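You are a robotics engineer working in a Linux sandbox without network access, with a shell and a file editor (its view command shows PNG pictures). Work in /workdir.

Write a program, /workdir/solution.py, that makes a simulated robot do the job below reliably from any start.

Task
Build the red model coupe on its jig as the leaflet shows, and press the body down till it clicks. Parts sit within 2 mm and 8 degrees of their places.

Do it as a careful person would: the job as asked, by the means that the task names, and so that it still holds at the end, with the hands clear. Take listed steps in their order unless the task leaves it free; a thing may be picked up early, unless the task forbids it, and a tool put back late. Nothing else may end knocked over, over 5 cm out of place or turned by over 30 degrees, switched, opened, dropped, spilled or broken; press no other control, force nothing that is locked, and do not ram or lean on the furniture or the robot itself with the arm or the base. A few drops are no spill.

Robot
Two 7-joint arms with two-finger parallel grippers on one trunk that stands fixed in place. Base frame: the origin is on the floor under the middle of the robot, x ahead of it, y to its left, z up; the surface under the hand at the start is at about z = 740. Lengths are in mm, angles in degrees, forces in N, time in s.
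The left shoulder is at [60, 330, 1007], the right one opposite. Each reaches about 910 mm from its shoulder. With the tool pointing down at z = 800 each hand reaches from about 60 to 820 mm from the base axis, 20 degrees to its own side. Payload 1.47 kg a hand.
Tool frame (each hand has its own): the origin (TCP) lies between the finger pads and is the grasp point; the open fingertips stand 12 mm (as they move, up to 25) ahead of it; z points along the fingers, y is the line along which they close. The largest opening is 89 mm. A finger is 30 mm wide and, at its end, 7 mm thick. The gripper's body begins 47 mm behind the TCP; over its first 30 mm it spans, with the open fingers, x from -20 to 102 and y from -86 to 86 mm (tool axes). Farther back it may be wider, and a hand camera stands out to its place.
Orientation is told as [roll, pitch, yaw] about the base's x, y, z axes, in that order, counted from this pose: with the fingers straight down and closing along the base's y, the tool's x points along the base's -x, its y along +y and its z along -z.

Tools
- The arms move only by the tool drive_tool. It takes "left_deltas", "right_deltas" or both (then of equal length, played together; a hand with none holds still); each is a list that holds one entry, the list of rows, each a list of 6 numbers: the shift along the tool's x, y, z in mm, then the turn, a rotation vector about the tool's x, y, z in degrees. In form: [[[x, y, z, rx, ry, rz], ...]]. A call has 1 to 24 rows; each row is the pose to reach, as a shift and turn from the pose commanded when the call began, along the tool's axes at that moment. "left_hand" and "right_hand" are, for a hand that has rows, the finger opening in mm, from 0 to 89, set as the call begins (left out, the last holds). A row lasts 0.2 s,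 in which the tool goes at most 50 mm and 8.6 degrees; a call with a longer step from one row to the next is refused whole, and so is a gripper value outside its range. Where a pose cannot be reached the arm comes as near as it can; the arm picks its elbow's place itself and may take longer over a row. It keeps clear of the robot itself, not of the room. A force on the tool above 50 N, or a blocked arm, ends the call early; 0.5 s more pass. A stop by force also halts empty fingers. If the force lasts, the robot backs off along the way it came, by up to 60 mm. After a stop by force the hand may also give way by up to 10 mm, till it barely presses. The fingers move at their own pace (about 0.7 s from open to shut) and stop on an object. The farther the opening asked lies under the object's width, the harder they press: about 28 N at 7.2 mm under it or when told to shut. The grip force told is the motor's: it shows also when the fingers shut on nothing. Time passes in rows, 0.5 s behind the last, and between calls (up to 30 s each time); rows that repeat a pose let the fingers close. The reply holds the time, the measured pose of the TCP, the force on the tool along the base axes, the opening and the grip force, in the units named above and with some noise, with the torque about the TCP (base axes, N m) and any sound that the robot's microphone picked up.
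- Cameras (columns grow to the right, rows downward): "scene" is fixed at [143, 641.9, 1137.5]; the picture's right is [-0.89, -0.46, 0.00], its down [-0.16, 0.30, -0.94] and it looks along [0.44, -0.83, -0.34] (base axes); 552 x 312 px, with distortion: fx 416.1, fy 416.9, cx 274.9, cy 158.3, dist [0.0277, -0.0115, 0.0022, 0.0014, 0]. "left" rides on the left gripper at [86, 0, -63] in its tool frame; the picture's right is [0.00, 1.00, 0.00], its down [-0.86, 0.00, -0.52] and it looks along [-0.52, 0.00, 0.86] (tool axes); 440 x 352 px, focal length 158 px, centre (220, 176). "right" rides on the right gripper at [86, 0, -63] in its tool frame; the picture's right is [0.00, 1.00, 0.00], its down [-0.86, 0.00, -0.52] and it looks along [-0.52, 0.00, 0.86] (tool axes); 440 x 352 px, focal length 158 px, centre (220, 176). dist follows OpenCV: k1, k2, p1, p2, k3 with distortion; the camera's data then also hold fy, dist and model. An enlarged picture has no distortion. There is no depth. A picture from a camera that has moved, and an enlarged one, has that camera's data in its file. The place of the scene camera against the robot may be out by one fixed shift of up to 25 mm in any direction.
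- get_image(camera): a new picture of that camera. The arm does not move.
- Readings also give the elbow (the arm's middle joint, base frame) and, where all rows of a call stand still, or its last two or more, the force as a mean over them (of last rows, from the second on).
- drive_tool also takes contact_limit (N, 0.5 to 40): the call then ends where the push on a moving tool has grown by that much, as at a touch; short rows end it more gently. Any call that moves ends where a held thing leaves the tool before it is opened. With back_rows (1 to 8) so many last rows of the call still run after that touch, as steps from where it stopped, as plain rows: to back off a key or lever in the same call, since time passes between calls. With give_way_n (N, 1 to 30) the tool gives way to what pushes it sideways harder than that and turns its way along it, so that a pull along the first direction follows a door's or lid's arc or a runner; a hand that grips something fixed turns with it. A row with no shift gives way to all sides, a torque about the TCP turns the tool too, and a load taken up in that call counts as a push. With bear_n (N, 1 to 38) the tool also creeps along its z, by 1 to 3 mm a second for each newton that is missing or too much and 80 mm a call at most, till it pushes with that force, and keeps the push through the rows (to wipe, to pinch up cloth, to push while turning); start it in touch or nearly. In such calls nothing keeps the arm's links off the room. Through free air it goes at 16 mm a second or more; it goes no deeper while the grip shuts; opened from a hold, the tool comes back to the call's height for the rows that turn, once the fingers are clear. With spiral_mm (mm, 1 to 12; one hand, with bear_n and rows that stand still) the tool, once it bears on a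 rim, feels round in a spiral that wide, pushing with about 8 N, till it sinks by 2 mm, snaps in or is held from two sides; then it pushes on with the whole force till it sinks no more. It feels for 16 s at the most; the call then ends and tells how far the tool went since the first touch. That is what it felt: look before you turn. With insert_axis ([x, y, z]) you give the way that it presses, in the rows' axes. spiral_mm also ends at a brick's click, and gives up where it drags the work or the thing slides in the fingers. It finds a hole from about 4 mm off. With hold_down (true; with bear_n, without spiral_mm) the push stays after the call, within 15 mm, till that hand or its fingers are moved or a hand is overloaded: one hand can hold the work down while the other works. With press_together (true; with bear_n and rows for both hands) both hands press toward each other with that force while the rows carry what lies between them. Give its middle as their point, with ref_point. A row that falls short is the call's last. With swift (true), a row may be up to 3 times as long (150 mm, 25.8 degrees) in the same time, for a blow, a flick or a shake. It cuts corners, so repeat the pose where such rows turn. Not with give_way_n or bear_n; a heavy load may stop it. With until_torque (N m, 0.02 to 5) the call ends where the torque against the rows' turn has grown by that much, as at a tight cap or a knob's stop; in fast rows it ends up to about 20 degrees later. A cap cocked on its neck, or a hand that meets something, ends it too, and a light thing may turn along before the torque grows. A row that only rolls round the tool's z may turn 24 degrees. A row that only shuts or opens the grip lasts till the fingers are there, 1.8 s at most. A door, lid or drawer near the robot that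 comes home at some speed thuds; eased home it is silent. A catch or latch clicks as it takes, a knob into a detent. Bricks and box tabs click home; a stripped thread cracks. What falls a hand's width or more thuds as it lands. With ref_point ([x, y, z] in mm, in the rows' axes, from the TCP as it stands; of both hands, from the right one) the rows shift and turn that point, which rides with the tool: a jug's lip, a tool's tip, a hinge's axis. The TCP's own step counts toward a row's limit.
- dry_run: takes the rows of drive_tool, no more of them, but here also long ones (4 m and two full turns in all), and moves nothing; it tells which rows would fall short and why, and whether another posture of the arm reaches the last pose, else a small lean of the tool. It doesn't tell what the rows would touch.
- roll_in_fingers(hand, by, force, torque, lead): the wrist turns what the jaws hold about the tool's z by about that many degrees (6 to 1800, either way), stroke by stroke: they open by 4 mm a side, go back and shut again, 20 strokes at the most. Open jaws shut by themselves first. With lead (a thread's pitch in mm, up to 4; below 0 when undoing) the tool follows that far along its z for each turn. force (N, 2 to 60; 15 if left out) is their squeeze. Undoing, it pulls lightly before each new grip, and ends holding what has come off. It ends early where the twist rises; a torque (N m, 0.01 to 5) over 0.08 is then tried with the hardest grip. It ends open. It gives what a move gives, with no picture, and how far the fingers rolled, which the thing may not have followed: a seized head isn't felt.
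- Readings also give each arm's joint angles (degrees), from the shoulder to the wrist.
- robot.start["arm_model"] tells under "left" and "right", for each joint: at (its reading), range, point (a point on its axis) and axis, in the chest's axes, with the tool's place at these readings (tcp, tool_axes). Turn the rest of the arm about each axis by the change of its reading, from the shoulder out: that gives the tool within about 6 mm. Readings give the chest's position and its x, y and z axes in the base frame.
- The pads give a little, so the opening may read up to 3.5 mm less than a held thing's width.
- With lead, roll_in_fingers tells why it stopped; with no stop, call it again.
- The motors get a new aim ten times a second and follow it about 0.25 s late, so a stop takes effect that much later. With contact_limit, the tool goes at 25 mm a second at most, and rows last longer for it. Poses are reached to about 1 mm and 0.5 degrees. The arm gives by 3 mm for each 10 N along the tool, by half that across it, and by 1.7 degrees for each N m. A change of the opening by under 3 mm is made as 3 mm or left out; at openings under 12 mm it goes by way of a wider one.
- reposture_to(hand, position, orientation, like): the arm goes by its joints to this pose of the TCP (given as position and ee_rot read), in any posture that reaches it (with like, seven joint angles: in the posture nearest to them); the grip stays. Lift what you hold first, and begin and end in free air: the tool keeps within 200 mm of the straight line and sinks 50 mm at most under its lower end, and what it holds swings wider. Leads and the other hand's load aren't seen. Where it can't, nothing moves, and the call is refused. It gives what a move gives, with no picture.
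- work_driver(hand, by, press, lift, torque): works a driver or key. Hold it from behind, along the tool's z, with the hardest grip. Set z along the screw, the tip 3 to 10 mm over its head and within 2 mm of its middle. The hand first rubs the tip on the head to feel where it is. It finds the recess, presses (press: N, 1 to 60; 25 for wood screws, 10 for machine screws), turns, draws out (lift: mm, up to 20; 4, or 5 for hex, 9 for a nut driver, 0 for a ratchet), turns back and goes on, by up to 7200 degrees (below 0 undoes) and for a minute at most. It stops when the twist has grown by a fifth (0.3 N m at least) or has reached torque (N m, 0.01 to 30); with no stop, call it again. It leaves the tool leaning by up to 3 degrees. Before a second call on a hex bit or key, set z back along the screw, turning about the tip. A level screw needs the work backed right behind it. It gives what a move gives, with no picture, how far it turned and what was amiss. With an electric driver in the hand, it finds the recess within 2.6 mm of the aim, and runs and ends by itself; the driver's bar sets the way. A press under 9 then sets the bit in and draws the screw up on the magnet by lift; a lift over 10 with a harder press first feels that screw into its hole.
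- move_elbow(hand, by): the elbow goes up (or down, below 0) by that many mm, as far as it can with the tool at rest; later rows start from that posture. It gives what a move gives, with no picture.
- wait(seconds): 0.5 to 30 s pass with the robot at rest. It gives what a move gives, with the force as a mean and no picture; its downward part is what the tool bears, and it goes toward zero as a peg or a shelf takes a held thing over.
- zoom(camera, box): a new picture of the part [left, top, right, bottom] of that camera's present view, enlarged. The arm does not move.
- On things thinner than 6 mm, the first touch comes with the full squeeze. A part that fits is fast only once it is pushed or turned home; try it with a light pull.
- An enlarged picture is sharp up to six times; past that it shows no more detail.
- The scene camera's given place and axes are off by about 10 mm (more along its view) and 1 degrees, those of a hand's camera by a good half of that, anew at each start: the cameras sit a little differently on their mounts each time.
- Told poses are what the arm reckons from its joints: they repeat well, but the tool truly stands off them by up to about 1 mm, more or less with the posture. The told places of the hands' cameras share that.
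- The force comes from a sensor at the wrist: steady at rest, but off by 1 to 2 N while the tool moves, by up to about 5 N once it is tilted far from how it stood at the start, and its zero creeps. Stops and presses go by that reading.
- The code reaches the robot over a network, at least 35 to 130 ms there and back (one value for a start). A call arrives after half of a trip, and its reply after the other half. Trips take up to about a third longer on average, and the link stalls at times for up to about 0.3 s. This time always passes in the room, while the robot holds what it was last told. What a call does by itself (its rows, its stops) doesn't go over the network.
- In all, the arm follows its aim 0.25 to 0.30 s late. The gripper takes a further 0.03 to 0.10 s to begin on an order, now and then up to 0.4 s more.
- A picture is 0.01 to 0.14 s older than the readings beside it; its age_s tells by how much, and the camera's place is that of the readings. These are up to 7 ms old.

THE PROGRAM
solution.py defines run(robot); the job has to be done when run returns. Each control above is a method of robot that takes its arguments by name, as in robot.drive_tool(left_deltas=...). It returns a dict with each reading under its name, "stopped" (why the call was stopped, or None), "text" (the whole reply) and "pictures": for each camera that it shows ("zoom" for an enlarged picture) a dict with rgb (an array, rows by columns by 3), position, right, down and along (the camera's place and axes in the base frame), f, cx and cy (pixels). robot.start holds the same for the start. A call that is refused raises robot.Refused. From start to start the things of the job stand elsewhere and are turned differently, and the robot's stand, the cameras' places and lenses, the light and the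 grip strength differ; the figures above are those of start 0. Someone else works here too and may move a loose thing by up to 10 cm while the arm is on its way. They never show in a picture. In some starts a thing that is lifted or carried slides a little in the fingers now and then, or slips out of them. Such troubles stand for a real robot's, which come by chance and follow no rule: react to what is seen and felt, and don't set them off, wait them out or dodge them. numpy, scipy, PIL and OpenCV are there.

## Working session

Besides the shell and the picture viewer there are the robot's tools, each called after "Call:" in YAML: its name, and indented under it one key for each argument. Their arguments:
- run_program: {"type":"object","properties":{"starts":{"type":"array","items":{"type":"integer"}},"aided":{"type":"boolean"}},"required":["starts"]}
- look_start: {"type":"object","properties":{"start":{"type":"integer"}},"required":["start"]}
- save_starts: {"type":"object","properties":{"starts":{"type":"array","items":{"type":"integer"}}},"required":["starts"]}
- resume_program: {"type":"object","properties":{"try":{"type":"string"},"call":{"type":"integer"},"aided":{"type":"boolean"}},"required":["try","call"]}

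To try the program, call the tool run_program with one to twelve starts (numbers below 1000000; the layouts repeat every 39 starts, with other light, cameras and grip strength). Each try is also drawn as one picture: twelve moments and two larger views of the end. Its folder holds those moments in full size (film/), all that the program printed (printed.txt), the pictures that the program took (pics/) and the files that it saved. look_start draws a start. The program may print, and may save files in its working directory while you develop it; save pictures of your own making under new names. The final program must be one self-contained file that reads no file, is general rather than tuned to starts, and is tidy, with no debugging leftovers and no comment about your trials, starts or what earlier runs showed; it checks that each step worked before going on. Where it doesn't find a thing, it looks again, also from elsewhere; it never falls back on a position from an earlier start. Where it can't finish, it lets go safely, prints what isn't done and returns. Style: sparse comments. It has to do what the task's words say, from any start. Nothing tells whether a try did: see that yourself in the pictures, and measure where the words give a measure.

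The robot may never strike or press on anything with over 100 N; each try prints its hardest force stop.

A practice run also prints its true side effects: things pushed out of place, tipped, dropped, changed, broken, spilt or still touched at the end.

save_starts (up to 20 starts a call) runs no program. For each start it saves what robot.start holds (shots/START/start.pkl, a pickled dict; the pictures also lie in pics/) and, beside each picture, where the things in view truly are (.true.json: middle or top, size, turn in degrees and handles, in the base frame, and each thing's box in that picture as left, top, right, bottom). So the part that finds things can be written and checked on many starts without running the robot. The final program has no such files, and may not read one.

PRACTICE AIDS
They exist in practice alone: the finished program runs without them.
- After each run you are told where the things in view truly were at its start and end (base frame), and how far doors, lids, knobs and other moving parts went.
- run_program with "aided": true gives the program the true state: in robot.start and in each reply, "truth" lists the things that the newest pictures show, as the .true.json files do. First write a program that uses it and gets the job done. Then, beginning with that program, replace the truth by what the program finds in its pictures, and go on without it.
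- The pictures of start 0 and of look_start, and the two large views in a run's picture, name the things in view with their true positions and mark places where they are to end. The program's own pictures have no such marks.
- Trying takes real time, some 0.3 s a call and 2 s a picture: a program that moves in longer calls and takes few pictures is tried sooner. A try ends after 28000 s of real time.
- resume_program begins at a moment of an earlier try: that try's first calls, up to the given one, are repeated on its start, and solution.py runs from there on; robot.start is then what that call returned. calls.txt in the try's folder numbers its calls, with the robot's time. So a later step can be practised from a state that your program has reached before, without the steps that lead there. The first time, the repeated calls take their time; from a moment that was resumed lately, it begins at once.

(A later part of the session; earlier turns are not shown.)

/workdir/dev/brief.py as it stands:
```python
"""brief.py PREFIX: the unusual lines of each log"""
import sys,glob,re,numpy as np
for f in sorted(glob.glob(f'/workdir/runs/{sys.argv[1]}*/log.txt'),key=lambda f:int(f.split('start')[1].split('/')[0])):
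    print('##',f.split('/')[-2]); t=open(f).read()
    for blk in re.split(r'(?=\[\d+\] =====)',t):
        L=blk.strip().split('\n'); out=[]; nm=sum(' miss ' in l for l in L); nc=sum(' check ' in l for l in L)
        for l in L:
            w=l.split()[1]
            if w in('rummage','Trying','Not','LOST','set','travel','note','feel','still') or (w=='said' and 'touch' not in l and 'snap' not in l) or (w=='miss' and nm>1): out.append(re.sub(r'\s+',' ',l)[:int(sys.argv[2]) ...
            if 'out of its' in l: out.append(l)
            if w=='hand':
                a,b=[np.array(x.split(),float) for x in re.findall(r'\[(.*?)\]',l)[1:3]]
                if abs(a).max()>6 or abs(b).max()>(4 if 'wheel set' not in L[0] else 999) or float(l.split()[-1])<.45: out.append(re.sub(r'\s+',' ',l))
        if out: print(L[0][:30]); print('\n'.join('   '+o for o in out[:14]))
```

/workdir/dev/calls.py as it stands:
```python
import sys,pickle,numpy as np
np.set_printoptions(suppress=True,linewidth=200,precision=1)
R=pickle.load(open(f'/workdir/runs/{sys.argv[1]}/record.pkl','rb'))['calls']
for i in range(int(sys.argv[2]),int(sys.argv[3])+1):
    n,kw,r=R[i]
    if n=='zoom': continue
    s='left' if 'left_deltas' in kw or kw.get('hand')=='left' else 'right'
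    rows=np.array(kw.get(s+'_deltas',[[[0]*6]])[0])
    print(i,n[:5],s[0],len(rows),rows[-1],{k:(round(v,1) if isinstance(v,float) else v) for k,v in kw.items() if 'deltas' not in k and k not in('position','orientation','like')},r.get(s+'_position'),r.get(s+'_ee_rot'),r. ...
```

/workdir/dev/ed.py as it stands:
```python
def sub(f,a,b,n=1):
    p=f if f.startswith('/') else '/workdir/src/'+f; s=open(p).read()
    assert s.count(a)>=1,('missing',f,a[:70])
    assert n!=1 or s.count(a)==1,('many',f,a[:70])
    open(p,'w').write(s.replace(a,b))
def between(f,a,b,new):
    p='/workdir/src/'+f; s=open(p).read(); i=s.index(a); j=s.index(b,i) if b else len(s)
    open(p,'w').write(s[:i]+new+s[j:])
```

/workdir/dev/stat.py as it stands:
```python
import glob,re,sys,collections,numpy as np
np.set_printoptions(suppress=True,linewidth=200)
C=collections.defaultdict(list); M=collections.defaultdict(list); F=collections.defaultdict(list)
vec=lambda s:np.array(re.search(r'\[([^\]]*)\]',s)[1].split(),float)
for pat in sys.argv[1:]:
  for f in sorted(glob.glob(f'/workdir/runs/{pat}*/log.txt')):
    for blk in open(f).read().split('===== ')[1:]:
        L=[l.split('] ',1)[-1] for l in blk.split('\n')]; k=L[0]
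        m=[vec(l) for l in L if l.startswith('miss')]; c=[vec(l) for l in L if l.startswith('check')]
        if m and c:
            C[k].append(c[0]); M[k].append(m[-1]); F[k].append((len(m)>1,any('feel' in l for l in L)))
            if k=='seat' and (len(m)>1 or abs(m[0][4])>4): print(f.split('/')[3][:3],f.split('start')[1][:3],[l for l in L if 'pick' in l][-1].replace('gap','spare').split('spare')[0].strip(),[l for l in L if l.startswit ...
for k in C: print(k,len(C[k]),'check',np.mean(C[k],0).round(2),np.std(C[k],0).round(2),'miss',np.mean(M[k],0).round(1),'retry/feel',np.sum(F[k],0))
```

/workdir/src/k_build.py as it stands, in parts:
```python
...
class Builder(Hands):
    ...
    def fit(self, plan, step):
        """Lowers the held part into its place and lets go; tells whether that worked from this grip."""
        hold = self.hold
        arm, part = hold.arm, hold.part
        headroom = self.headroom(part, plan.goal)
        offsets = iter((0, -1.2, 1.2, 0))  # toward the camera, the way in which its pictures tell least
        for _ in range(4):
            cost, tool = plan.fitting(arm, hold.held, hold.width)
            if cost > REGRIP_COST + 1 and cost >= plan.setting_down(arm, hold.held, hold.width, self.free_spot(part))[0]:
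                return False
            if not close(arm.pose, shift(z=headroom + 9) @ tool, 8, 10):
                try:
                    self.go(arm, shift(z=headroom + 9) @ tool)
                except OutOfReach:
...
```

```bash
cd /workdir/dev && for a in "029_start173 508 550" "029_start41 576 615" "030_start21 492 640" "030_start24 430 470" "031_start28 441 540" "031_start30 466 512"; do echo "# $a"; ./lg $a 110 | grep -E "sight|miss|feel|check seat|hand \[" | awk '{print} /check seat/{print "--"}' | head -34; done
```

```text
# 029_start173 508 550
[510] sight [ 0.2 0.6 -0.2] 452 0.76
[511] hand [ 0.1 -0.2 -0. ] [0.4 1.7 0.6] 0.63
[516] hand [ 0.4 0.5 -0.9] [-1.5 6.5 -0.3] 0.69
[516] miss 0.0 [ 0.4 -0.3 0.9 -1.3 -6.6 0.5] [ 1.1 -0.4 -0.2]
[518] sight [-0. 0.2 0.1] 412 0.75
[519] hand [-0.1 -0. 0.3] [-0.2 -3. 0. ] 0.64
[540] hand [-0. -0. 0.1] [ 0.1 -1.3 -0.4] 0.67
[540] miss 0.1 [ 0.1 -0.6 2.1 -0. 1.3 0.4] [-0.7 -0.3 2.9]
[543] sight [-0.2 -0.8 -0.1] 430 0.76
[544] hand [-0. 0. 0.] [ 0.3 -0.7 0.2] 0.66
[550] hand [ 0. -0.1 -0. ] [ 0.2 -0.5 -0.1] 0.68
[550] miss 0.0 [0.9 0. 0.3 0.2 0.3 0.1] [0.4 0.2 1.5]
# 029_start41 576 615
[578] sight [-0.2 0.2 -0. ] 402 0.72
[579] hand [ 0. -0.2 -0. ] [-0.1 1.6 -0.7] 0.6
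[585] hand [ 0.4 0. -0.9] [ 0.3 6.7 -0.1] 0.62
[585] miss 0.0 [ 0.3 -0.5 0.7 0.2 -6.7 0.1] [0.4 0.8 1.8]
[587] sight [-0.5 0.1 -0.1] 401 0.72
[588] hand [-0. -0.1 -0. ] [-0.3 0.7 -0.4] 0.56
[609] hand [-0. 0.1 0.1] [ 0. -1. 0.4] 0.59
[609] miss 0.2 [-0.2 -0.6 2.4 -0.2 1.3 -0.2] [-1.2 1.3 4.9]
[611] sight [-0.2 -0. 0.1] 409 0.74
[612] hand [-0. -0.1 0.1] [-0.4 -1.5 -0.2] 0.59
# 030_start21 492 640
[494] sight [-0.5 0.1 0.2] 451 0.69
[495] hand [ 0. -0.3 -0.1] [-0.1 1.3 -0.4] 0.59
[500] hand [ 0.8 -0. -1.3] [-0.1 6.8 -0.2] 0.62
[500] miss 0.0 [ 1.2 -0. 1.3 0. -6.8 0.2] [ 0.8 -0.8 0. ]
[503] sight [ 0.1 -0.3 0.1] 439 0.72
[504] hand [-0. 0.1 0. ] [0.2 0.7 0.6] 0.53
[526] hand [-0. -0. 0.1] [-0.3 -0.8 -0.4] 0.63
[526] miss 0.2 [-0.3 -0.8 2.6 -0.2 1. 0.5] [0.1 0.4 3.7]
[529] sight [-0.4 -0.7 -0.2] 448 0.73
[530] hand [-0. 0. 0.1] [-0.2 -0.4 0.1] 0.63
[543] feel sank 1.8 [1.2 1.2] [1. 1. 1.]
[545] hand [ 0.1 0.1 -0. ] [-0.4 0.1 -0.1] 0.67
[545] miss 0.2 [ 0.3 1. 1. -0.2 -0.2 -0. ] [ 0.9 -0.6 2.6]
[554] check seat [-0.2 1.2 -0.5 0. -0.3 0.6] 0.58 base [-0.2 0.6 0.1]
--
[576] sight [ 1.2 1.1 -0.2] 428 0.72
[577] hand [ 0.2 0.2 -0.2] [-1.4 2.4 0.2] 0.58
[583] feel sank 2.1 [ 0.8 -0. ] [0.8 0.1 0.7]
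[586] hand [ 1.4 -0.2 -2. ] [ 0.3 6.1 -0.4] 0.63
[586] miss 0.0 [ 1.7 1.1 1.7 0.4 -6.1 0.5] [-0.2 -0.4 0.2]
[588] sight [ 0.2 -0.2 0. ] 394 0.71
[589] hand [-0. -0. 0.1] [-0.5 0.3 -0.4] 0.58
[610] hand [-0. 0. 0.1] [ 0.1 -0.9 0.3] 0.61
[610] miss 0.2 [ 0. -0.9 3.1 -0.3 1.1 -0.2] [-0.7 -0.1 4.4]
[612] sight [-0.7 -1.2 -0.1] 406 0.72
[613] hand [-0. -0. 0.1] [-0.2 0. -0.3] 0.59
[618] feel sank 3.3 [-0.2 -0.5] [-0.6 -0.6 2.3]
[621] feel sank 2.0 [ 0.8 -0. ] [0.2 0.5 1.1]
[624] hand [0.1 0.1 0.1] [-0.1 -2. 0.4] 0.62
[624] miss 0.2 [ 1.2 -1.1 1. -0.4 2. -0.3] [1.3 0. 3. ]
[632] check seat [ 0.2 -0.3 -0.1 -0.2 -0.4 -0.1] 0.6 base [-0.6 -0.1 -0.3]
--
# 030_start24 430 470
[432] sight [ 0.4 -0.1 0.3] 413 0.67
[433] hand [ 0. -0.1 -0.1] [-1. 1.8 -0.8] 0.52
[439] hand [ 0.4 -0.1 -1. ] [-0.3 8.2 -0.9] 0.56
[439] miss 0.0 [ 0.5 -0.1 1.4 -0.5 -8.4 0.7] [0.2 0.4 0.2]
[442] sight [-0.1 0.1 0.3] 393 0.66
[443] hand [-0. -0.1 -0. ] [-0.2 0.8 -0.5] 0.51
[464] hand [0. 0.1 0.3] [-0.3 -2.6 0.6] 0.56
[464] miss 0.4 [ 0.4 -1.4 2.7 -0.6 2.8 -0.5] [-0.5 1.3 3.6]
[466] sight [-0.8 -1.4 0.3] 386 0.7
[467] hand [-0. -0. 0.1] [-0.2 -2.3 -0. ] 0.56
# 031_start28 441 540
[443] sight [0.1 0.7 0.4] 487 0.75
[444] hand [ 0. -0.2 -0.4] [0.5 0.9 0.9] 0.59
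[449] hand [ 0.8 0.6 -1.5] [-1.2 8.8 -0.3] 0.64
[449] miss 0.0 [ 0.9 -0.3 1.6 -0.8 -8.9 0.3] [ 0.4 -0.6 0.7]
[451] sight [-0.2 -0. 0.4] 464 0.75
[452] hand [-0. 0. 0.] [0.1 0.8 0.6] 0.58
[473] hand [-0. -0.1 -0. ] [ 0.1 -0.1 -0.7] 0.58
[473] miss 0.9 [ 0.7 0.9 2.8 -0.1 0. 0.5] [-1.3 0.4 4. ]
[476] sight [ 0.9 -0.5 -0.1] 450 0.74
[477] hand [-0. -0.1 0.2] [ 0.1 -0.8 -0.2] 0.64
[498] hand [-0.1 -0.1 0.1] [-0.1 -0.6 -0.2] 0.63
[498] miss 0.8 [ 2.3 0.9 2.4 -0.3 0.7 0.4] [-0.7 0.5 3.4]
[500] sight [0.1 0.1 0.2] 463 0.76
[501] hand [-0. -0. 0.1] [ 0.3 -0.9 0. ] 0.65
[521] feel sank 3.1 [ 1.1 -2. ] [ 1. -2.4 2. ]
[526] feel sank 1.9 [-1. 0.6] [0.4 0.6 1.1]
[529] hand [0.1 0.1 0.1] [ 0.1 -1.6 0.2] 0.67
[529] miss 0.6 [ 2.1 1.2 1. 0. 1.7 -0.5] [-0.4 -0.1 3.1]
[538] check seat [ 0.4 0.3 -0.2 -0.1 -0.2 0. ] 0.61 base [ 0.6 -0.8 -0. ]
--
# 031_start30 466 512
[468] sight [ 0. 0.5 -0. ] 426 0.71
[469] hand [-0. 0.1 -0. ] [ 0.1 0.7 -0.4] 0.56
[474] feel sank 1.8 [-0.2 -0.5] [ 0.2 -0. 0.6]
[477] hand [ 0.4 -0.5 -1. ] [1.2 8.2 0.3] 0.64
[477] miss 0.0 [ 0.5 0.6 0.9 1.1 -7.9 -0.4] [-0.1 0.9 1. ]
[479] sight [ 0.7 0.6 -0.1] 432 0.74
[480] hand [-0.8 0.1 1.4] [ 0. -5.8 -0.1] 0.6
[499] feel sank 2.2 [-0.2 -2.2] [-0.5 -1.8 1.1]
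[501] hand [ 0.1 0. -0.2] [ 0. 2.5 -0. ] 0.59
[501] miss 0.0 [ 1. -0.6 0.2 -0. -2.3 0.1] [-0.2 0.7 0.9]
[511] check seat [ 0.3 -0.1 -0. -0. -0.3 -0.2] 0.64 base [-0.4 -0.7 0. ]
--
```

```bash
cd /workdir/dev && cat > e.py <<'E'
from ed import *
sub('f_kit.py','(-8.35, ','(-7.7, ',2)
sub('k_build.py','iter((0, -1.2, 1.2, 0))','iter((0, 1.2, -1.2, 0))')
E
python3 e.py; cd ..; python3 dev/build.py dev/x_rec.py
```

```text
(no output)
```

Call:
run_program:
  starts: [29,32,33,34,35,36]

```text
start 29: the program ran to its end; ended at 1774 s after 860 calls; force stops 0; side effects: none; picture: runs/032_start29/film.png
truly, at the start (base frame, mm): wheel set middle [608.0, 201.0, 759.0], turned 18.0 degrees; wheel set middle [569.0, -65.0, 759.0], turned 150.0 degrees; engine block middle [561.0, 115.0, 755.0], turned 6.0 degrees; intake plenum middle [640.0, -48.0, 754.0], turned 110.0 degrees; rear silencer middle [678.0, 236.0, 746.0], turned -89.0 degrees; spare wheel middle [575.0, -221.0, 751.0], turned 92.0 degrees; cockpit tub middle [786.0, -403.0, 758.0], turned -23.0 degrees; tan bucket seat middle [686.0, -211.0, 766.0], turned 0.0 degrees; tan bucket seat middle [583.0, -145.0, 766.0], turned 149.0 degrees; cockpit dashboard middle [669.0, -300.0, 757.0], turned 105.0 degrees; rear wing middle [560.0, -373.0, 746.0], turned -168.0 degrees; coupe body middle [792.0, -95.0, 770.0], turned -90.0 degrees; black floor pan middle [680.0, -95.0, 769.0], turned -90.0 degrees; coupe project board middle [720.0, -95.0, 753.0], turned -90.0 degrees
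truly, at the end (base frame, mm): wheel set middle [679.0, -44.0, 772.0], turned 90.0 degrees; wheel set middle [679.0, -151.0, 772.0], turned 90.0 degrees; engine block middle [679.0, -41.0, 778.0], turned -90.0 degrees; intake plenum middle [670.0, -42.0, 787.0], turned 90.0 degrees; intake plenum middle [690.0, -42.0, 787.0], turned 90.0 degrees; rear silencer middle [680.0, -13.0, 774.0], turned -90.0 degrees; spare wheel middle [680.0, -170.0, 772.0], turned 26.0 degrees; cockpit tub middle [679.0, -98.0, 778.0], turned -90.0 degrees; tan bucket seat middle [663.0, -86.0, 786.0], turned -90.0 degrees; tan bucket seat middle [695.0, -86.0, 786.0], turned -91.0 degrees; cockpit dashboard middle [680.0, -120.0, 785.0], turned -91.0 degrees; rear wing middle [680.0, -14.0, 804.0], turned -90.0 degrees; coupe body middle [680.0, -96.0, 786.0], turned -90.0 degrees
[856] The coupe is built and its body has clicked home.

start 32: the program ran to its end; ended at 1340 s after 680 calls; force stops 0; side effects: none; picture: runs/032_start32/film.png
truly, at the start (base frame, mm): wheel set middle [547.0, 280.0, 763.0], turned -118.0 degrees; wheel set middle [492.0, -138.0, 759.0], turned -133.0 degrees; engine block middle [456.0, 111.0, 751.0], turned -152.0 degrees; intake plenum middle [616.0, 282.0, 754.0], turned -169.0 degrees; intake plenum middle [707.0, -131.0, 754.0], turned 82.0 degrees; rear silencer middle [667.0, 226.0, 756.0], turned 142.0 degrees; spare wheel middle [671.0, -313.0, 744.0], turned -3.0 degrees; cockpit tub middle [643.0, -227.0, 760.0], turned 160.0 degrees; tan bucket seat middle [500.0, 10.0, 766.0], turned 77.0 degrees; tan bucket seat middle [461.0, -210.0, 756.0], turned 172.0 degrees; cockpit dashboard middle [548.0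, -306.0, 754.0], turned 26.0 degrees; rear wing middle [463.0, -322.0, 746.0], turned -31.0 degrees; coupe body middle [686.0, 35.0, 770.0], turned -91.0 degrees; black floor pan middle [580.0, 5.0, 769.0], turned -90.0 degrees; coupe project board middle [620.0, 5.0, 753.0], turned -90.0 degrees
truly, at the end (base frame, mm): wheel set middle [579.0, 57.0, 772.0], turned -90.0 degrees; wheel set middle [581.0, -50.0, 772.0], turned -90.0 degrees; engine block middle [579.0, 59.0, 778.0], turned -90.0 degrees; intake plenum middle [569.0, 59.0, 787.0], turned -90.0 degrees; intake plenum middle [589.0, 58.0, 787.0], turned 90.0 degrees; rear silencer middle [580.0, 88.0, 774.0], turned -90.0 degrees; spare wheel middle [580.0, -69.0, 772.0], turned -1.0 degrees; cockpit tub middle [580.0, 3.0, 778.0], turned -90.0 degrees; tan bucket seat middle [563.0, 14.0, 786.0], turned -90.0 degrees; tan bucket seat middle [595.0, 14.0, 786.0], turned -90.0 degrees; cockpit dashboard middle [580.0, -20.0, 785.0], turned -90.0 degrees; rear wing middle [578.0, 86.0, 804.0], turned -89.0 degrees; coupe body middle [580.0, 4.0, 786.0], turned -89.0 degrees
[676] The coupe is built and its body has clicked home.

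start 33: the program ran to its end; ended at 1457 s after 693 calls; force stops 0; side effects: none; picture: runs/032_start33/film.png
truly, at the start (base frame, mm): wheel set middle [537.0, 176.0, 759.0], turned -115.0 degrees; wheel set middle [678.0, 256.0, 759.0], turned 140.0 degrees; engine block middle [770.0, 283.0, 750.0], turned 72.0 degrees; intake plenum middle [517.0, 81.0, 750.0], turned -170.0 degrees; intake plenum middle [748.0, 98.0, 754.0], turned 109.0 degrees; rear silencer middle [532.0, 28.0, 756.0], turned 89.0 degrees; spare wheel middle [674.0, -188.0, 754.0], turned 177.0 degrees; cockpit tub middle [507.0, -164.0, 757.0], turned -52.0 degrees; tan bucket seat middle [804.0, -291.0, 766.0], turned 72.0 degrees; tan bucket seat middle [582.0, -379.0, 756.0], turned -77.0 degrees; cockpit dashboard middle [604.0, -249.0, 757.0], turned -121.0 degrees; rear wing middle [724.0, -288.0, 756.0], turned 163.0 degrees; coupe body middle [773.0, -108.0, 770.0], turned 87.0 degrees; black floor pan middle [630.0, -45.0, 769.0], turned -90.0 degrees; coupe project board middle [670.0, -45.0, 753.0], turned -90.0 degrees
truly, at the end (base frame, mm): wheel set middle [630.0, 7.0, 772.0], turned -89.0 degrees; wheel set middle [629.0, -100.0, 772.0], turned 90.0 degrees; engine block middle [630.0, 10.0, 778.0], turned -89.0 degrees; intake plenum middle [640.0, 10.0, 787.0], turned -89.0 degrees; intake plenum middle [620.0, 9.0, 787.0], turned -89.0 degrees; rear silencer middle [630.0, 38.0, 774.0], turned -90.0 degrees; spare wheel middle [630.0, -119.0, 772.0], turned -151.0 degrees; cockpit tub middle [630.0, -47.0, 778.0], turned -90.0 degrees; tan bucket seat middle [645.0, -35.0, 786.0], turned -90.0 degrees; tan bucket seat middle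 [613.0, -36.0, 786.0], turned -91.0 degrees; cockpit dashboard middle [629.0, -69.0, 785.0], turned -90.0 degrees; rear wing middle [629.0, 37.0, 804.0], turned -90.0 degrees; coupe body middle [630.0, -45.0, 786.0], turned -90.0 degrees
[691] The coupe is built and its body has clicked home.

start 34: the program ran to its end; ended at 1823 s after 915 calls; force stops 0; side effects: none; picture: runs/032_start34/film.png
truly, at the start (base frame, mm): wheel set middle [561.0, 314.0, 759.0], turned 180.0 degrees; wheel set middle [588.0, 169.0, 763.0], turned 173.0 degrees; engine block middle [466.0, 183.0, 751.0], turned -93.0 degrees; intake plenum middle [467.0, 68.0, 745.0], turned 91.0 degrees; intake plenum middle [769.0, 143.0, 745.0], turned 103.0 degrees; rear silencer middle [637.0, 331.0, 746.0], turned 56.0 degrees; spare wheel middle [538.0, -58.0, 754.0], turned 32.0 degrees; cockpit tub middle [683.0, -315.0, 756.0], turned 179.0 degrees; tan bucket seat middle [481.0, -69.0, 766.0], turned -88.0 degrees; tan bucket seat middle [745.0, -253.0, 766.0], turned -18.0 degrees; cockpit dashboard middle [484.0, -190.0, 757.0], turned -174.0 degrees; rear wing middle [612.0, -233.0, 756.0], turned 0.0 degrees; coupe body middle [692.0, 5.0, 770.0], turned -90.0 degrees; black floor pan middle [580.0, 5.0, 769.0], turned -90.0 degrees; coupe project board middle [620.0, 5.0, 753.0], turned -90.0 degrees
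truly, at the end (base frame, mm): wheel set middle [579.0, -49.0, 772.0], turned 90.0 degrees; wheel set middle [580.0, 58.0, 772.0], turned 90.0 degrees; engine block middle [579.0, 60.0, 778.0], turned -90.0 degrees; intake plenum middle [570.0, 59.0, 787.0], turned -90.0 degrees; rear silencer middle [580.0, 89.0, 774.0], turned -90.0 degrees; spare wheel middle [580.0, -68.0, 772.0], turned 8.0 degrees; cockpit tub middle [580.0, 4.0, 778.0], turned -90.0 degrees; tan bucket seat middle [564.0, 15.0, 786.0], turned -90.0 degrees; tan bucket seat middle [596.0, 15.0, 786.0], turned -90.0 degrees; cockpit dashboard middle [580.0, -19.0, 785.0], turned -90.0 degrees; rear wing middle [580.0, 87.0, 804.0], turned -90.0 degrees; coupe body middle [580.0, 5.0, 786.0], turned -90.0 degrees
[913] The coupe is built and its body has clicked home.

start 35: the program ran to its end; ended at 1278 s after 641 calls; force stops 0; side effects: none; picture: runs/032_start35/film.png
truly, at the start (base frame, mm): wheel set middle [497.0, 222.0, 759.0], turned -176.0 degrees; wheel set middle [468.0, -29.0, 758.0], turned 24.0 degrees; engine block middle [646.0, 214.0, 754.0], turned -1.0 degrees; intake plenum middle [606.0, 203.0, 753.0], turned 75.0 degrees; intake plenum middle [747.0, 54.0, 754.0], turned -122.0 degrees; rear silencer middle [655.0, 29.0, 756.0], turned 71.0 degrees; spare wheel middle [504.0, -127.0, 754.0], turned 143.0 degrees; cockpit tub middle [695.0, -368.0, 760.0], turned 13.0 degrees; tan bucket seat middle [467.0, -85.0, 762.0], turned 167.0 degrees; tan bucket seat middle [772.0, -386.0, 756.0], turned 72.0 degrees; cockpit dashboard middle [556.0, -311.0, 757.0], turned 18.0 degrees; rear wing middle [479.0, -425.0, 746.0], turned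 -81.0 degrees; coupe body middle [692.0, -95.0, 770.0], turned -90.0 degrees; black floor pan middle [580.0, -95.0, 769.0], turned -90.0 degrees; coupe project board middle [620.0, -95.0, 753.0], turned -90.0 degrees
truly, at the end (base frame, mm): wheel set middle [580.0, -150.0, 772.0], turned 91.0 degrees; wheel set middle [580.0, -43.0, 772.0], turned 90.0 degrees; engine block middle [580.0, -41.0, 778.0], turned -89.0 degrees; intake plenum middle [589.0, -41.0, 787.0], turned 91.0 degrees; intake plenum middle [569.0, -42.0, 787.0], turned 91.0 degrees; rear silencer middle [580.0, -12.0, 774.0], turned -90.0 degrees; spare wheel middle [580.0, -169.0, 772.0], turned 116.0 degrees; cockpit tub middle [580.0, -97.0, 778.0], turned -90.0 degrees; tan bucket seat middle [596.0, -86.0, 786.0], turned -90.0 degrees; tan bucket seat middle [564.0, -86.0, 786.0], turned -90.0 degrees; cockpit dashboard middle [581.0, -120.0, 785.0], turned -90.0 degrees; rear wing middle [579.0, -14.0, 804.0], turned -90.0 degrees; coupe body middle [580.0, -96.0, 786.0], turned -90.0 degrees
[639] The coupe is built and its body has clicked home.

start 36: the program ran to its end; ended at 1515 s after 796 calls; force stops 0; side effects: none; picture: runs/032_start36/film.png
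truly, at the start (base frame, mm): wheel set middle [613.0, 276.0, 753.0], turned -91.0 degrees; wheel set middle [682.0, 209.0, 763.0], turned 100.0 degrees; engine block middle [551.0, -44.0, 760.0], turned -55.0 degrees; intake plenum middle [505.0, 70.0, 744.0], turned 62.0 degrees; intake plenum middle [736.0, 124.0, 754.0], turned 171.0 degrees; rear silencer middle [539.0, -111.0, 756.0], turned -40.0 degrees; spare wheel middle [518.0, 8.0, 750.0], turned -88.0 degrees; cockpit tub middle [827.0, -325.0, 757.0], turned -63.0 degrees; tan bucket seat middle [554.0, -177.0, 766.0], turned -66.0 degrees; tan bucket seat middle [666.0, -377.0, 756.0], turned 46.0 degrees; cockpit dashboard middle [629.0, -331.0, 757.0], turned -179.0 degrees; rear wing middle [661.0, -283.0, 756.0], turned 0.0 degrees; coupe body middle [742.0, -45.0, 770.0], turned -90.0 degrees; black floor pan middle [630.0, -45.0, 769.0], turned -90.0 degrees
truly, at the end (base frame, mm): wheel set middle [630.0, 7.0, 772.0], turned -90.0 degrees; wheel set middle [629.0, -100.0, 772.0], turned 90.0 degrees; engine block middle [630.0, 9.0, 778.0], turned -90.0 degrees; intake plenum middle [620.0, 8.0, 787.0], turned 90.0 degrees; rear silencer middle [629.0, 37.0, 774.0], turned -90.0 degrees; spare wheel middle [630.0, -120.0, 772.0], turned 134.0 degrees; cockpit tub middle [629.0, -48.0, 778.0], turned -90.0 degrees; tan bucket seat middle [645.0, -36.0, 786.0], turned -90.0 degrees; tan bucket seat middle [613.0, -36.0, 786.0], turned -91.0 degrees; cockpit dashboard middle [630.0, -70.0, 785.0], turned -90.0 degrees; rear wing middle [630.0, 36.0, 804.0], turned -91.0 degrees; coupe body middle [630.0, -46.0, 786.0], turned -90.0 degrees
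[792] The coupe is built and its body has clicked home.
```

```bash
cd /workdir; python3 dev/brief.py 032 120; python3 dev/stat.py 032
```

```text
## 032_start29
[37] ===== wheel set
   [94] note obstacle plenum
   [114] set down 4.9 [455. -3. 739.] 0.0
   [116] hand [-5.5 -0.5 -4.4] [-0.1 46.3 -0.8] 0.37
   [116] set down 6.9 [455. -3. 739.] 35.0
   [118] hand [ 0. -0.1 -0.3] [ 0.4 -0.3 0.3] 0.35
[188] ===== engine
   [201] Trying again: the engine has moved.
[318] ===== plenum
   [325] note obstacle body
   [342] set down 5.3 [411. 177. 739.] 45.0
   [346] hand [1. 0.9 3.2] [ 5.8 -0.2 4.9] 0.55
   [346] set down 6.2 [411. 177. 739.] 46.0
[354] ===== plenum
   [373] set down 13.9 [395. -93. 739.] 20.0
[381] ===== plenum
   [397] set down 7.7 [395. -93. 739.] 55.0
[569] ===== seat
   [597] feel sank 1.7 [-0.2 -0.5] [ 0.7 -0.4 0.9]
   [600] hand [ 0.1 0. -0.1] [ 0.4 4.5 -0.1] 0.59
[611] ===== seat
   [641] hand [-0. -0. -0.3] [-0.1 5.2 -0.2] 0.58
[818] ===== wing
   [842] hand [0.2 0. 0.2] [ 0.1 -4.1 -0.2] 0.71
## 032_start32
[159] ===== engine
   [175] said ['stopped in row 16 (left hand): the held thing left the tool; the commanded pose is now the measured one'] [
   [175] Trying again: the left arm was stopped on its way.
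   [175] LOST engine [-53. -0. 25.]
[357] ===== tub
   [381] hand [1.1 0.1 3.4] [0.2 4.7 0.1] 0.64
## 032_start33
[349] ===== tub
   [372] feel sank 3.0 [-0.2 -0.5] [-0.6 -0.6 1.9]
[385] ===== seat
   [403] set down 6.1 [435. 1. 739.] 30.0
[580] ===== body
   [595] said ['stopped in row 4 (right hand): the held thing left the tool; the commanded pose is now the measured one'] [
   [595] Trying again: the right arm was stopped on its way.
   [595] LOST body [ 75. 115. 98.]
## 032_start34
[128] ===== wheel set
   [140] note obstacle spare wheel
   [162] set down 5.1 [400. -9. 739.] 0.0
[202] ===== engine
   [218] said ['stopped in row 6 (left hand): the held thing left the tool; the commanded pose is now the measured one'] [ 
   [218] Trying again: the left arm was stopped on its way.
   [218] LOST engine [-102. -45. 45.]
[221] ===== engine
   [257] rummage [514. 124. 784.] [506. 134. 762.] -74 0.25
   [257] rummage [512. 108. 784.] [506. 117. 773.] -96 0.19
   [257] rummage [528. 100. 784.] [519. 111. 779.] -136 0.16
   [257] rummage [528. 116. 784.] [518. 125. 774.] -100 0.18
   [257] rummage [548. 90. 784.] [555. 81. 799.] -145 0.1
   [257] rummage [514. 92. 784.] [505. 102. 780.] -118 0.15
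   [257] rummage [562. 98. 784.] [571. 90. 795.] -145 0.12
   [257] rummage [548. 74. 784.] [554. 69. 800.] -129 0.14
   [257] rummage [562. 82. 784.] [570. 77. 774.] -95 0.19
   [257] rummage [532. 68. 784.] [541. 58. 809.] -147 0.15
   [257] rummage [578. 106. 784.] [580. 98. 788.] -144 0.16
   [257] rummage [576. 90. 784.] [587. 81. 788.] -126 0.18
   [257] rummage [546. 58. 784.] [555. 52. 798.] -145 0.12
   [257] rummage [562. 64. 784.] [570. 61. 793.] -118 0.16
[372] ===== plenum
   [390] set down 13.3 [400. 156. 739.] 25.0
[396] ===== plenum
   [413] set down 7.4 [400. 156. 739.] 55.0
[455] ===== plenum
   [473] set down 6.9 [400. 96. 739.] 25.0
## 032_start35
## 032_start36
[315] ===== spare wheel
   [404] set down 7.3 [450. 2. 739.] 10.0
[450] ===== tub
   [465] set down 5.0 [420. 2. 739.] 30.0
[515] ===== seat
   [542] hand [ 0. 0. -0.2] [ 0.3 4.8 -0.1] 0.65
032 29/ pick right cost 1.5 w14 lean 1 sight [-0.   0.6 -0.1] 461 0.71 [ 0.5  0.4 -0.3 -4.3] [ 0.5  0.4 -0.3] [ 0.1  0.  -0.1]
032 29/ pick right cost 1.3 w14 lean 1 sight [ 0.  -0.7 -0.2] 395 0.71 [-0.1 -0.4  0.3 -5.2] [-0.1 -0.4  0.3] [-0.6  0.  -0.1]
032 36/ pick right cost 1.4 w14 lean 0 sight [ 0.1 -0.2  0.2] 474 0.77 [ 0.4 -0.1  0.7 -4.9] [ 0.4 -0.1  0.7] [-0.8  0.  -0.1]
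wheel set 12 check [ 0.03 -0.22 -0.18 -0.13  0.   -0.16] [0.19 0.53 0.1  0.12 0.   0.43] miss [-0.  -0.1  0.2 -0.1  0.   0. ] retry/feel [0 0]
engine 6 check [-0.02  0.27  0.    0.2   0.12  0.23] [0.19 0.24 0.21 0.25 0.2  0.21] miss [-0.  -0.1 -0.2  0.   0.1  0.1] retry/feel [0 0]
plenum 12 check [-0.05 -0.02 -0.02 -0.01 -0.16  0.01] [0.33 0.23 0.32 0.27 0.24 0.13] miss [-0.  -0.2 -0.1 -0.1  0.  -0. ] retry/feel [0 0]
silencer 6 check [ 0.17  0.12  0.03 -0.07 -0.1  -0.03] [0.09 0.22 0.29 0.17 0.15 0.27] miss [-0.1  0.   0.4 -0.1 -0.4 -0.1] retry/feel [0 0]
spare wheel 6 check [ 0.1   0.1  -0.12 -0.35  0.13  0.  ] [0.31 0.18 0.21 0.49 0.7  0.  ] miss [ 0.2 -0.  -0.1 -0.2 -0.5  0. ] retry/feel [0 0]
tub 6 check [ 0.15 -0.15  0.15  0.03 -0.1   0.07] [0.15 0.16 0.11 0.09 0.08 0.11] miss [ 0.1 -0.3  0.2  0.1 -0.1 -0.1] retry/feel [0 1]
seat 12 check [-0.43 -0.03 -0.09  0.05 -0.21  0.13] [0.27 0.17 0.09 0.2  0.1  0.52] miss [ 0.1 -0.   0.2  0.  -2.2  0.1] retry/feel [0 1]
dashboard 6 check [-0.1   0.2   0.2   0.02 -0.25 -0.23] [0.13 0.17 0.08 0.09 0.61 0.41] miss [ 0.3  0.2  0.3  0.1  0.  -0. ] retry/feel [0 0]
body 6 check [ 0.08 -0.08  0.9  -0.   -0.18  0.13] [0.26 0.22 0.25 0.18 0.13 0.16] miss [ 0.   0.   1.1 -0.1 -0.  -0. ] retry/feel [0 0]
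wing 6 check [ 0.02 -0.12 -0.03  0.17 -0.    0.07] [0.37 0.21 0.42 0.34 0.28 0.32] miss [ 0.   0.1  0.1  0.1 -0.2 -0.1] retry/feel [0 0]
```

View /workdir/runs/032_start34/film.png

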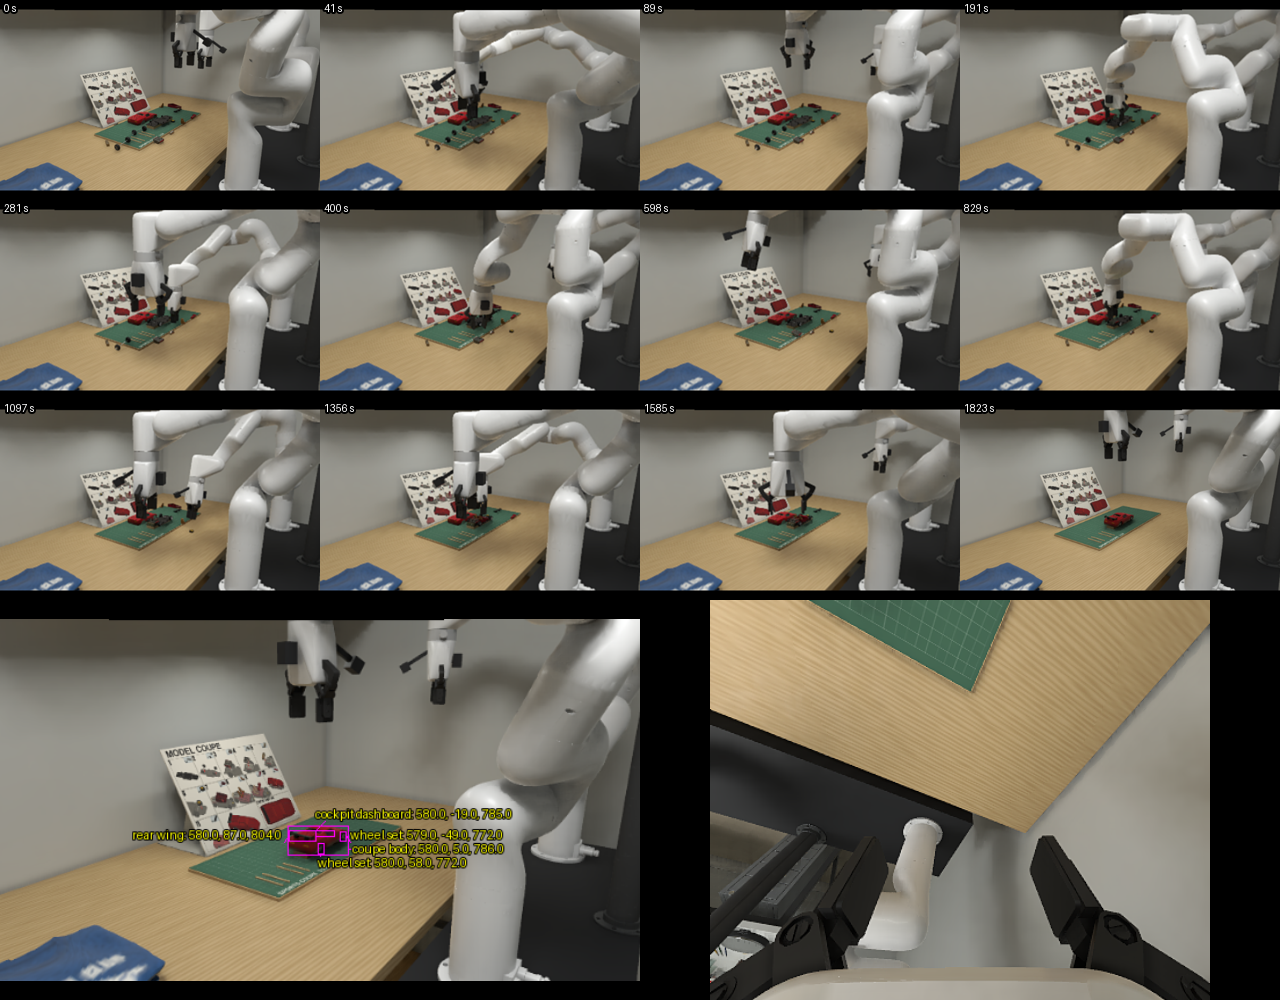

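```bash
cd /workdir/dev; ./lg 032_start33 580 640 170; python3 calls.py 032_start33 590 598; ./lg 032_start36 315 410 200; ./lg 032_start34 202 310 200 | grep -v rummage
```

```text
[580] check dashb [-0.1 -0.1 0.3 0. 0.7 -0.4] 0.65 base [-0. -0.4 -0.1]
[580] ===== body
[588] examine body [458 457 457 -66 -94] 0.6 [ 773.4 -109. 769.5] 0
[588] pick right cost 7.4 w80 lean 30 gap 6.0 True
[588] pick right cost 7.4 w80 lean 30 gap 6.0 True
[590] pre [-0.1 0.1 0. ] 0.64
[593] grip 79.6 79.6 [-0.3 -0.1 0.5] [0.2 0.7 0. ]
[595] said ['stopped in row 4 (right hand): the held thing left the tool; the commanded pose is now the measured one'] [-0.2 0.5 0.1]
[595] Trying again: the right arm was stopped on its way.
[595] LOST body [ 75. 115. 98.]
[598] ===== body
[600] straight right [ 9. 15. 0. 68. 0. 66. -77.] [ -2. 41. 14. 68. 22. 68. -86.] [-0.2 0. 0.3 0.2 -0. -0.1] None
[607] examine body [452 437 371 38 30] 0.59 [ 755.5 -131.5 769.4] 0
[607] pick right cost 1.9 w80 lean 15 gap 6.0 True
[607] pick right cost 1.9 w80 lean 15 gap 6.0 True
[609] pre [-0. 0. 0.] 0.52
[612] grip 78.8 79.6 [ 0.1 -0.3 0.7] [-1.7 0.3 2.8]
[616] sight [0. 0. 0.] 0 0.0
[617] hand [ 0.1 -0. -0.2] [-0.3 0.1 -0.1] 0.57
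[622] said ['stopped in row 15 (right hand): touch'] [0.8 0.3 0.1]
[623] hand [ 0.1 -0.1 0. ] [0. 0. 0.1] 0.56
[623] miss 0.7 [-0. 0.2 1.4 0. -0.1 0.1] [0.8 0.3 0.1]
[632] check body [-0.3 0.3 1.4 0.3 -0.1 0.2] 0.62 base [ 0.1 0. -0. ]
591 drive r 7 [ 0.1 -0.1 12.   0.  -0.  -0. ] {'contact_limit': 4.0} [772.0, -127.2, 787.7] [-0.3, 30.3, -93.6] [0.0, 0.7, -0.1] 86.0 0.1 None 
592 drive r 14 [ 0.  0. 16.  0. -0.  0.] {'contact_limit': 4.0} [772.4, -119.7, 773.9] [-0.3, 30.3, -93.6] [0.0, 0.8, -0.1] 86.0 0.1 None 
593 drive r 2 [ 0.  0.  0.  0. -0.  0.] {'right_hand': 71.6} [772.5, -119.9, 774.3] [-0.3, 30.3, -93.6] [0.2, 0.7, 0.0] 79.6 26.9 None 
594 drive r 8 [  7.   -0.  -12.1   0.   -0.    0. ] {'contact_limit': 12.0} [772.2, -119.5, 787.3] [-0.3, 30.3, -93.6] [-0.2, 0.8, -0.6] 79.6 27.7 None 
595 drive r 6 [ 32.2 -28.2 -75.3   0.   -0.    0. ] {} [744.1, -129.0, 869.5] [-0.5, 30.1, -93.5] [-0.2, 0.5, 0.1] 71.2 0.0 stopped in row 4 (right hand): the held thing left the tool; the commanded pose is now the measured one 
596 drive r 4 [ 0.2 -0.  -0.3  0.  -0.   0. ] {} [744.5, -128.8, 869.5] [-0.6, 30.2, -93.5] [-0.2, 0.4, -0.1] 71.2 0.1 None 
597 drive r 2 [ 0.  0.  0.  0. -0.  0.] {'right_hand': 82.9} [744.5, -128.8, 869.5] [-0.6, 30.2, -93.5] [-0.1, 0.5, 0.0] 82.4 0.1 None 
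598 drive r 11 [  0.   0. -22.   0.  -0.   0.] {'contact_limit': 8.0} [743.3, -140.0, 889.1] [-0.6, 30.2, -93.5] [-0.3, 0.8, -0.1] 82.4 0.0 None 
[315] check silen [ 0.2 -0.3 -0. -0.1 -0.3 -0.3] 0.76 base [-0.1 -0.3 0.4]
[315] ===== spare wheel
[329] straight right [-18. 15. 0. 104. 0. 65. -18.] [-15. -3. -4. 104. 5. 65. -20.] [-0. -0.4 -0.3 0. 0.1 0. ] None
[387] survey body742,-45 tub826,-325 dash628,-330 seat665,-375 seat553,-176 wing660,-282 spar517,7
[396] examine spare wheel [138 138 126 6 -17] 0.81 [518.3 8.5 749.2] 90
[396] rivals [-14. -49. -59. -60.]
[396] pick left cost 9.1 w22 lean 45 gap 6.0 True
[396] pick left cost 9.1 w22 lean 45 gap 6.0 True
[400] pre [ 0.2 -0.1 -0. ] 0.78
[403] grip 20.3 22.0 [-0.4 -0.3 0.2] [ 0.4 0.7 -0.4]
[404] set down 7.3 [450. 2. 739.] 10.0
[406] straight left [ 44. 15. 0. 140. 0. 1. 45.] [109. 26. -72. 134. -60. 9. 104.] [-0.1 0.1 -0.1 -0.1 0. 0. ] None
[409] hand [ 0. -0. -0.] [-0. 1. 0.1] 0.94
[410] said ['stopped in row 16 (left hand): touch'] [-0.1 0.6 0.4]
[202] check wheel [ 0. -0.6 -0.1 0. -0. -0.3] 0.68 base [ 0.1 -0.1 0. ]
[202] ===== engine
[210] examine engine [299 298 297 229 -63] 0.68 [466.7 182.3 750.4] 4
[210] pick left cost 0.6 w38 lean 4 gap 6.0 True
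[210] pick left cost 0.6 w38 lean 4 gap 6.0 True
[213] pre [-0.2 -0.2 0. ] 0.66
[216] grip 36.9 37.6 [ 0.6 -0.4 1. ] [ 0.3 -0.1 0.1]
[218] said ['stopped in row 6 (left hand): the held thing left the tool; the commanded pose is now the measured one'] [ 0.4 -0.2 -0.1]
[218] Trying again: the left arm was stopped on its way.
[218] LOST engine [-102. -45. 45.]
[221] ===== engine
[229] straight left [ 26. 15. 0. 117. 0. 53. -124.] [ 23. 10. 3. 117. -0. 53. -124.] [-0.3 -0.2 -0.5 0.1 0.1 0. ] None
[233] examine engine [-132 -147 -152 -169 -171] 0.15 [536.1 118.5 775.4] 34
[243] straight left [-22. 15. 0. 143. 0. 76. 110.] [-23. -40. 0. 144. 0. 76. 110.] [ 0.3 0.4 0. -0. 0.1 0.1] None
[251] straight left [ 45. 15. 0. 78. 0. 79. 135.] [ 48. 26. -1. 80. -10. 85. 138.] [ 0.1 -0.1 0. 0.2 -0. -0.1] None
[272] straight right [-14. 15. 0. 115. 0. 64. -14.] [-14. -15. -0. 116. 4. 64. -15.] [-0.1 -0.1 -0.1 0.1 0.2 0.1] None
[297] straight right [28. 15. 0. 99. 0. 67. 28.] [-4. 1. 33. 99. -8. 68. 31.] [ 0.1 -0.2 0.1 -0. 0. 0. ] None
```

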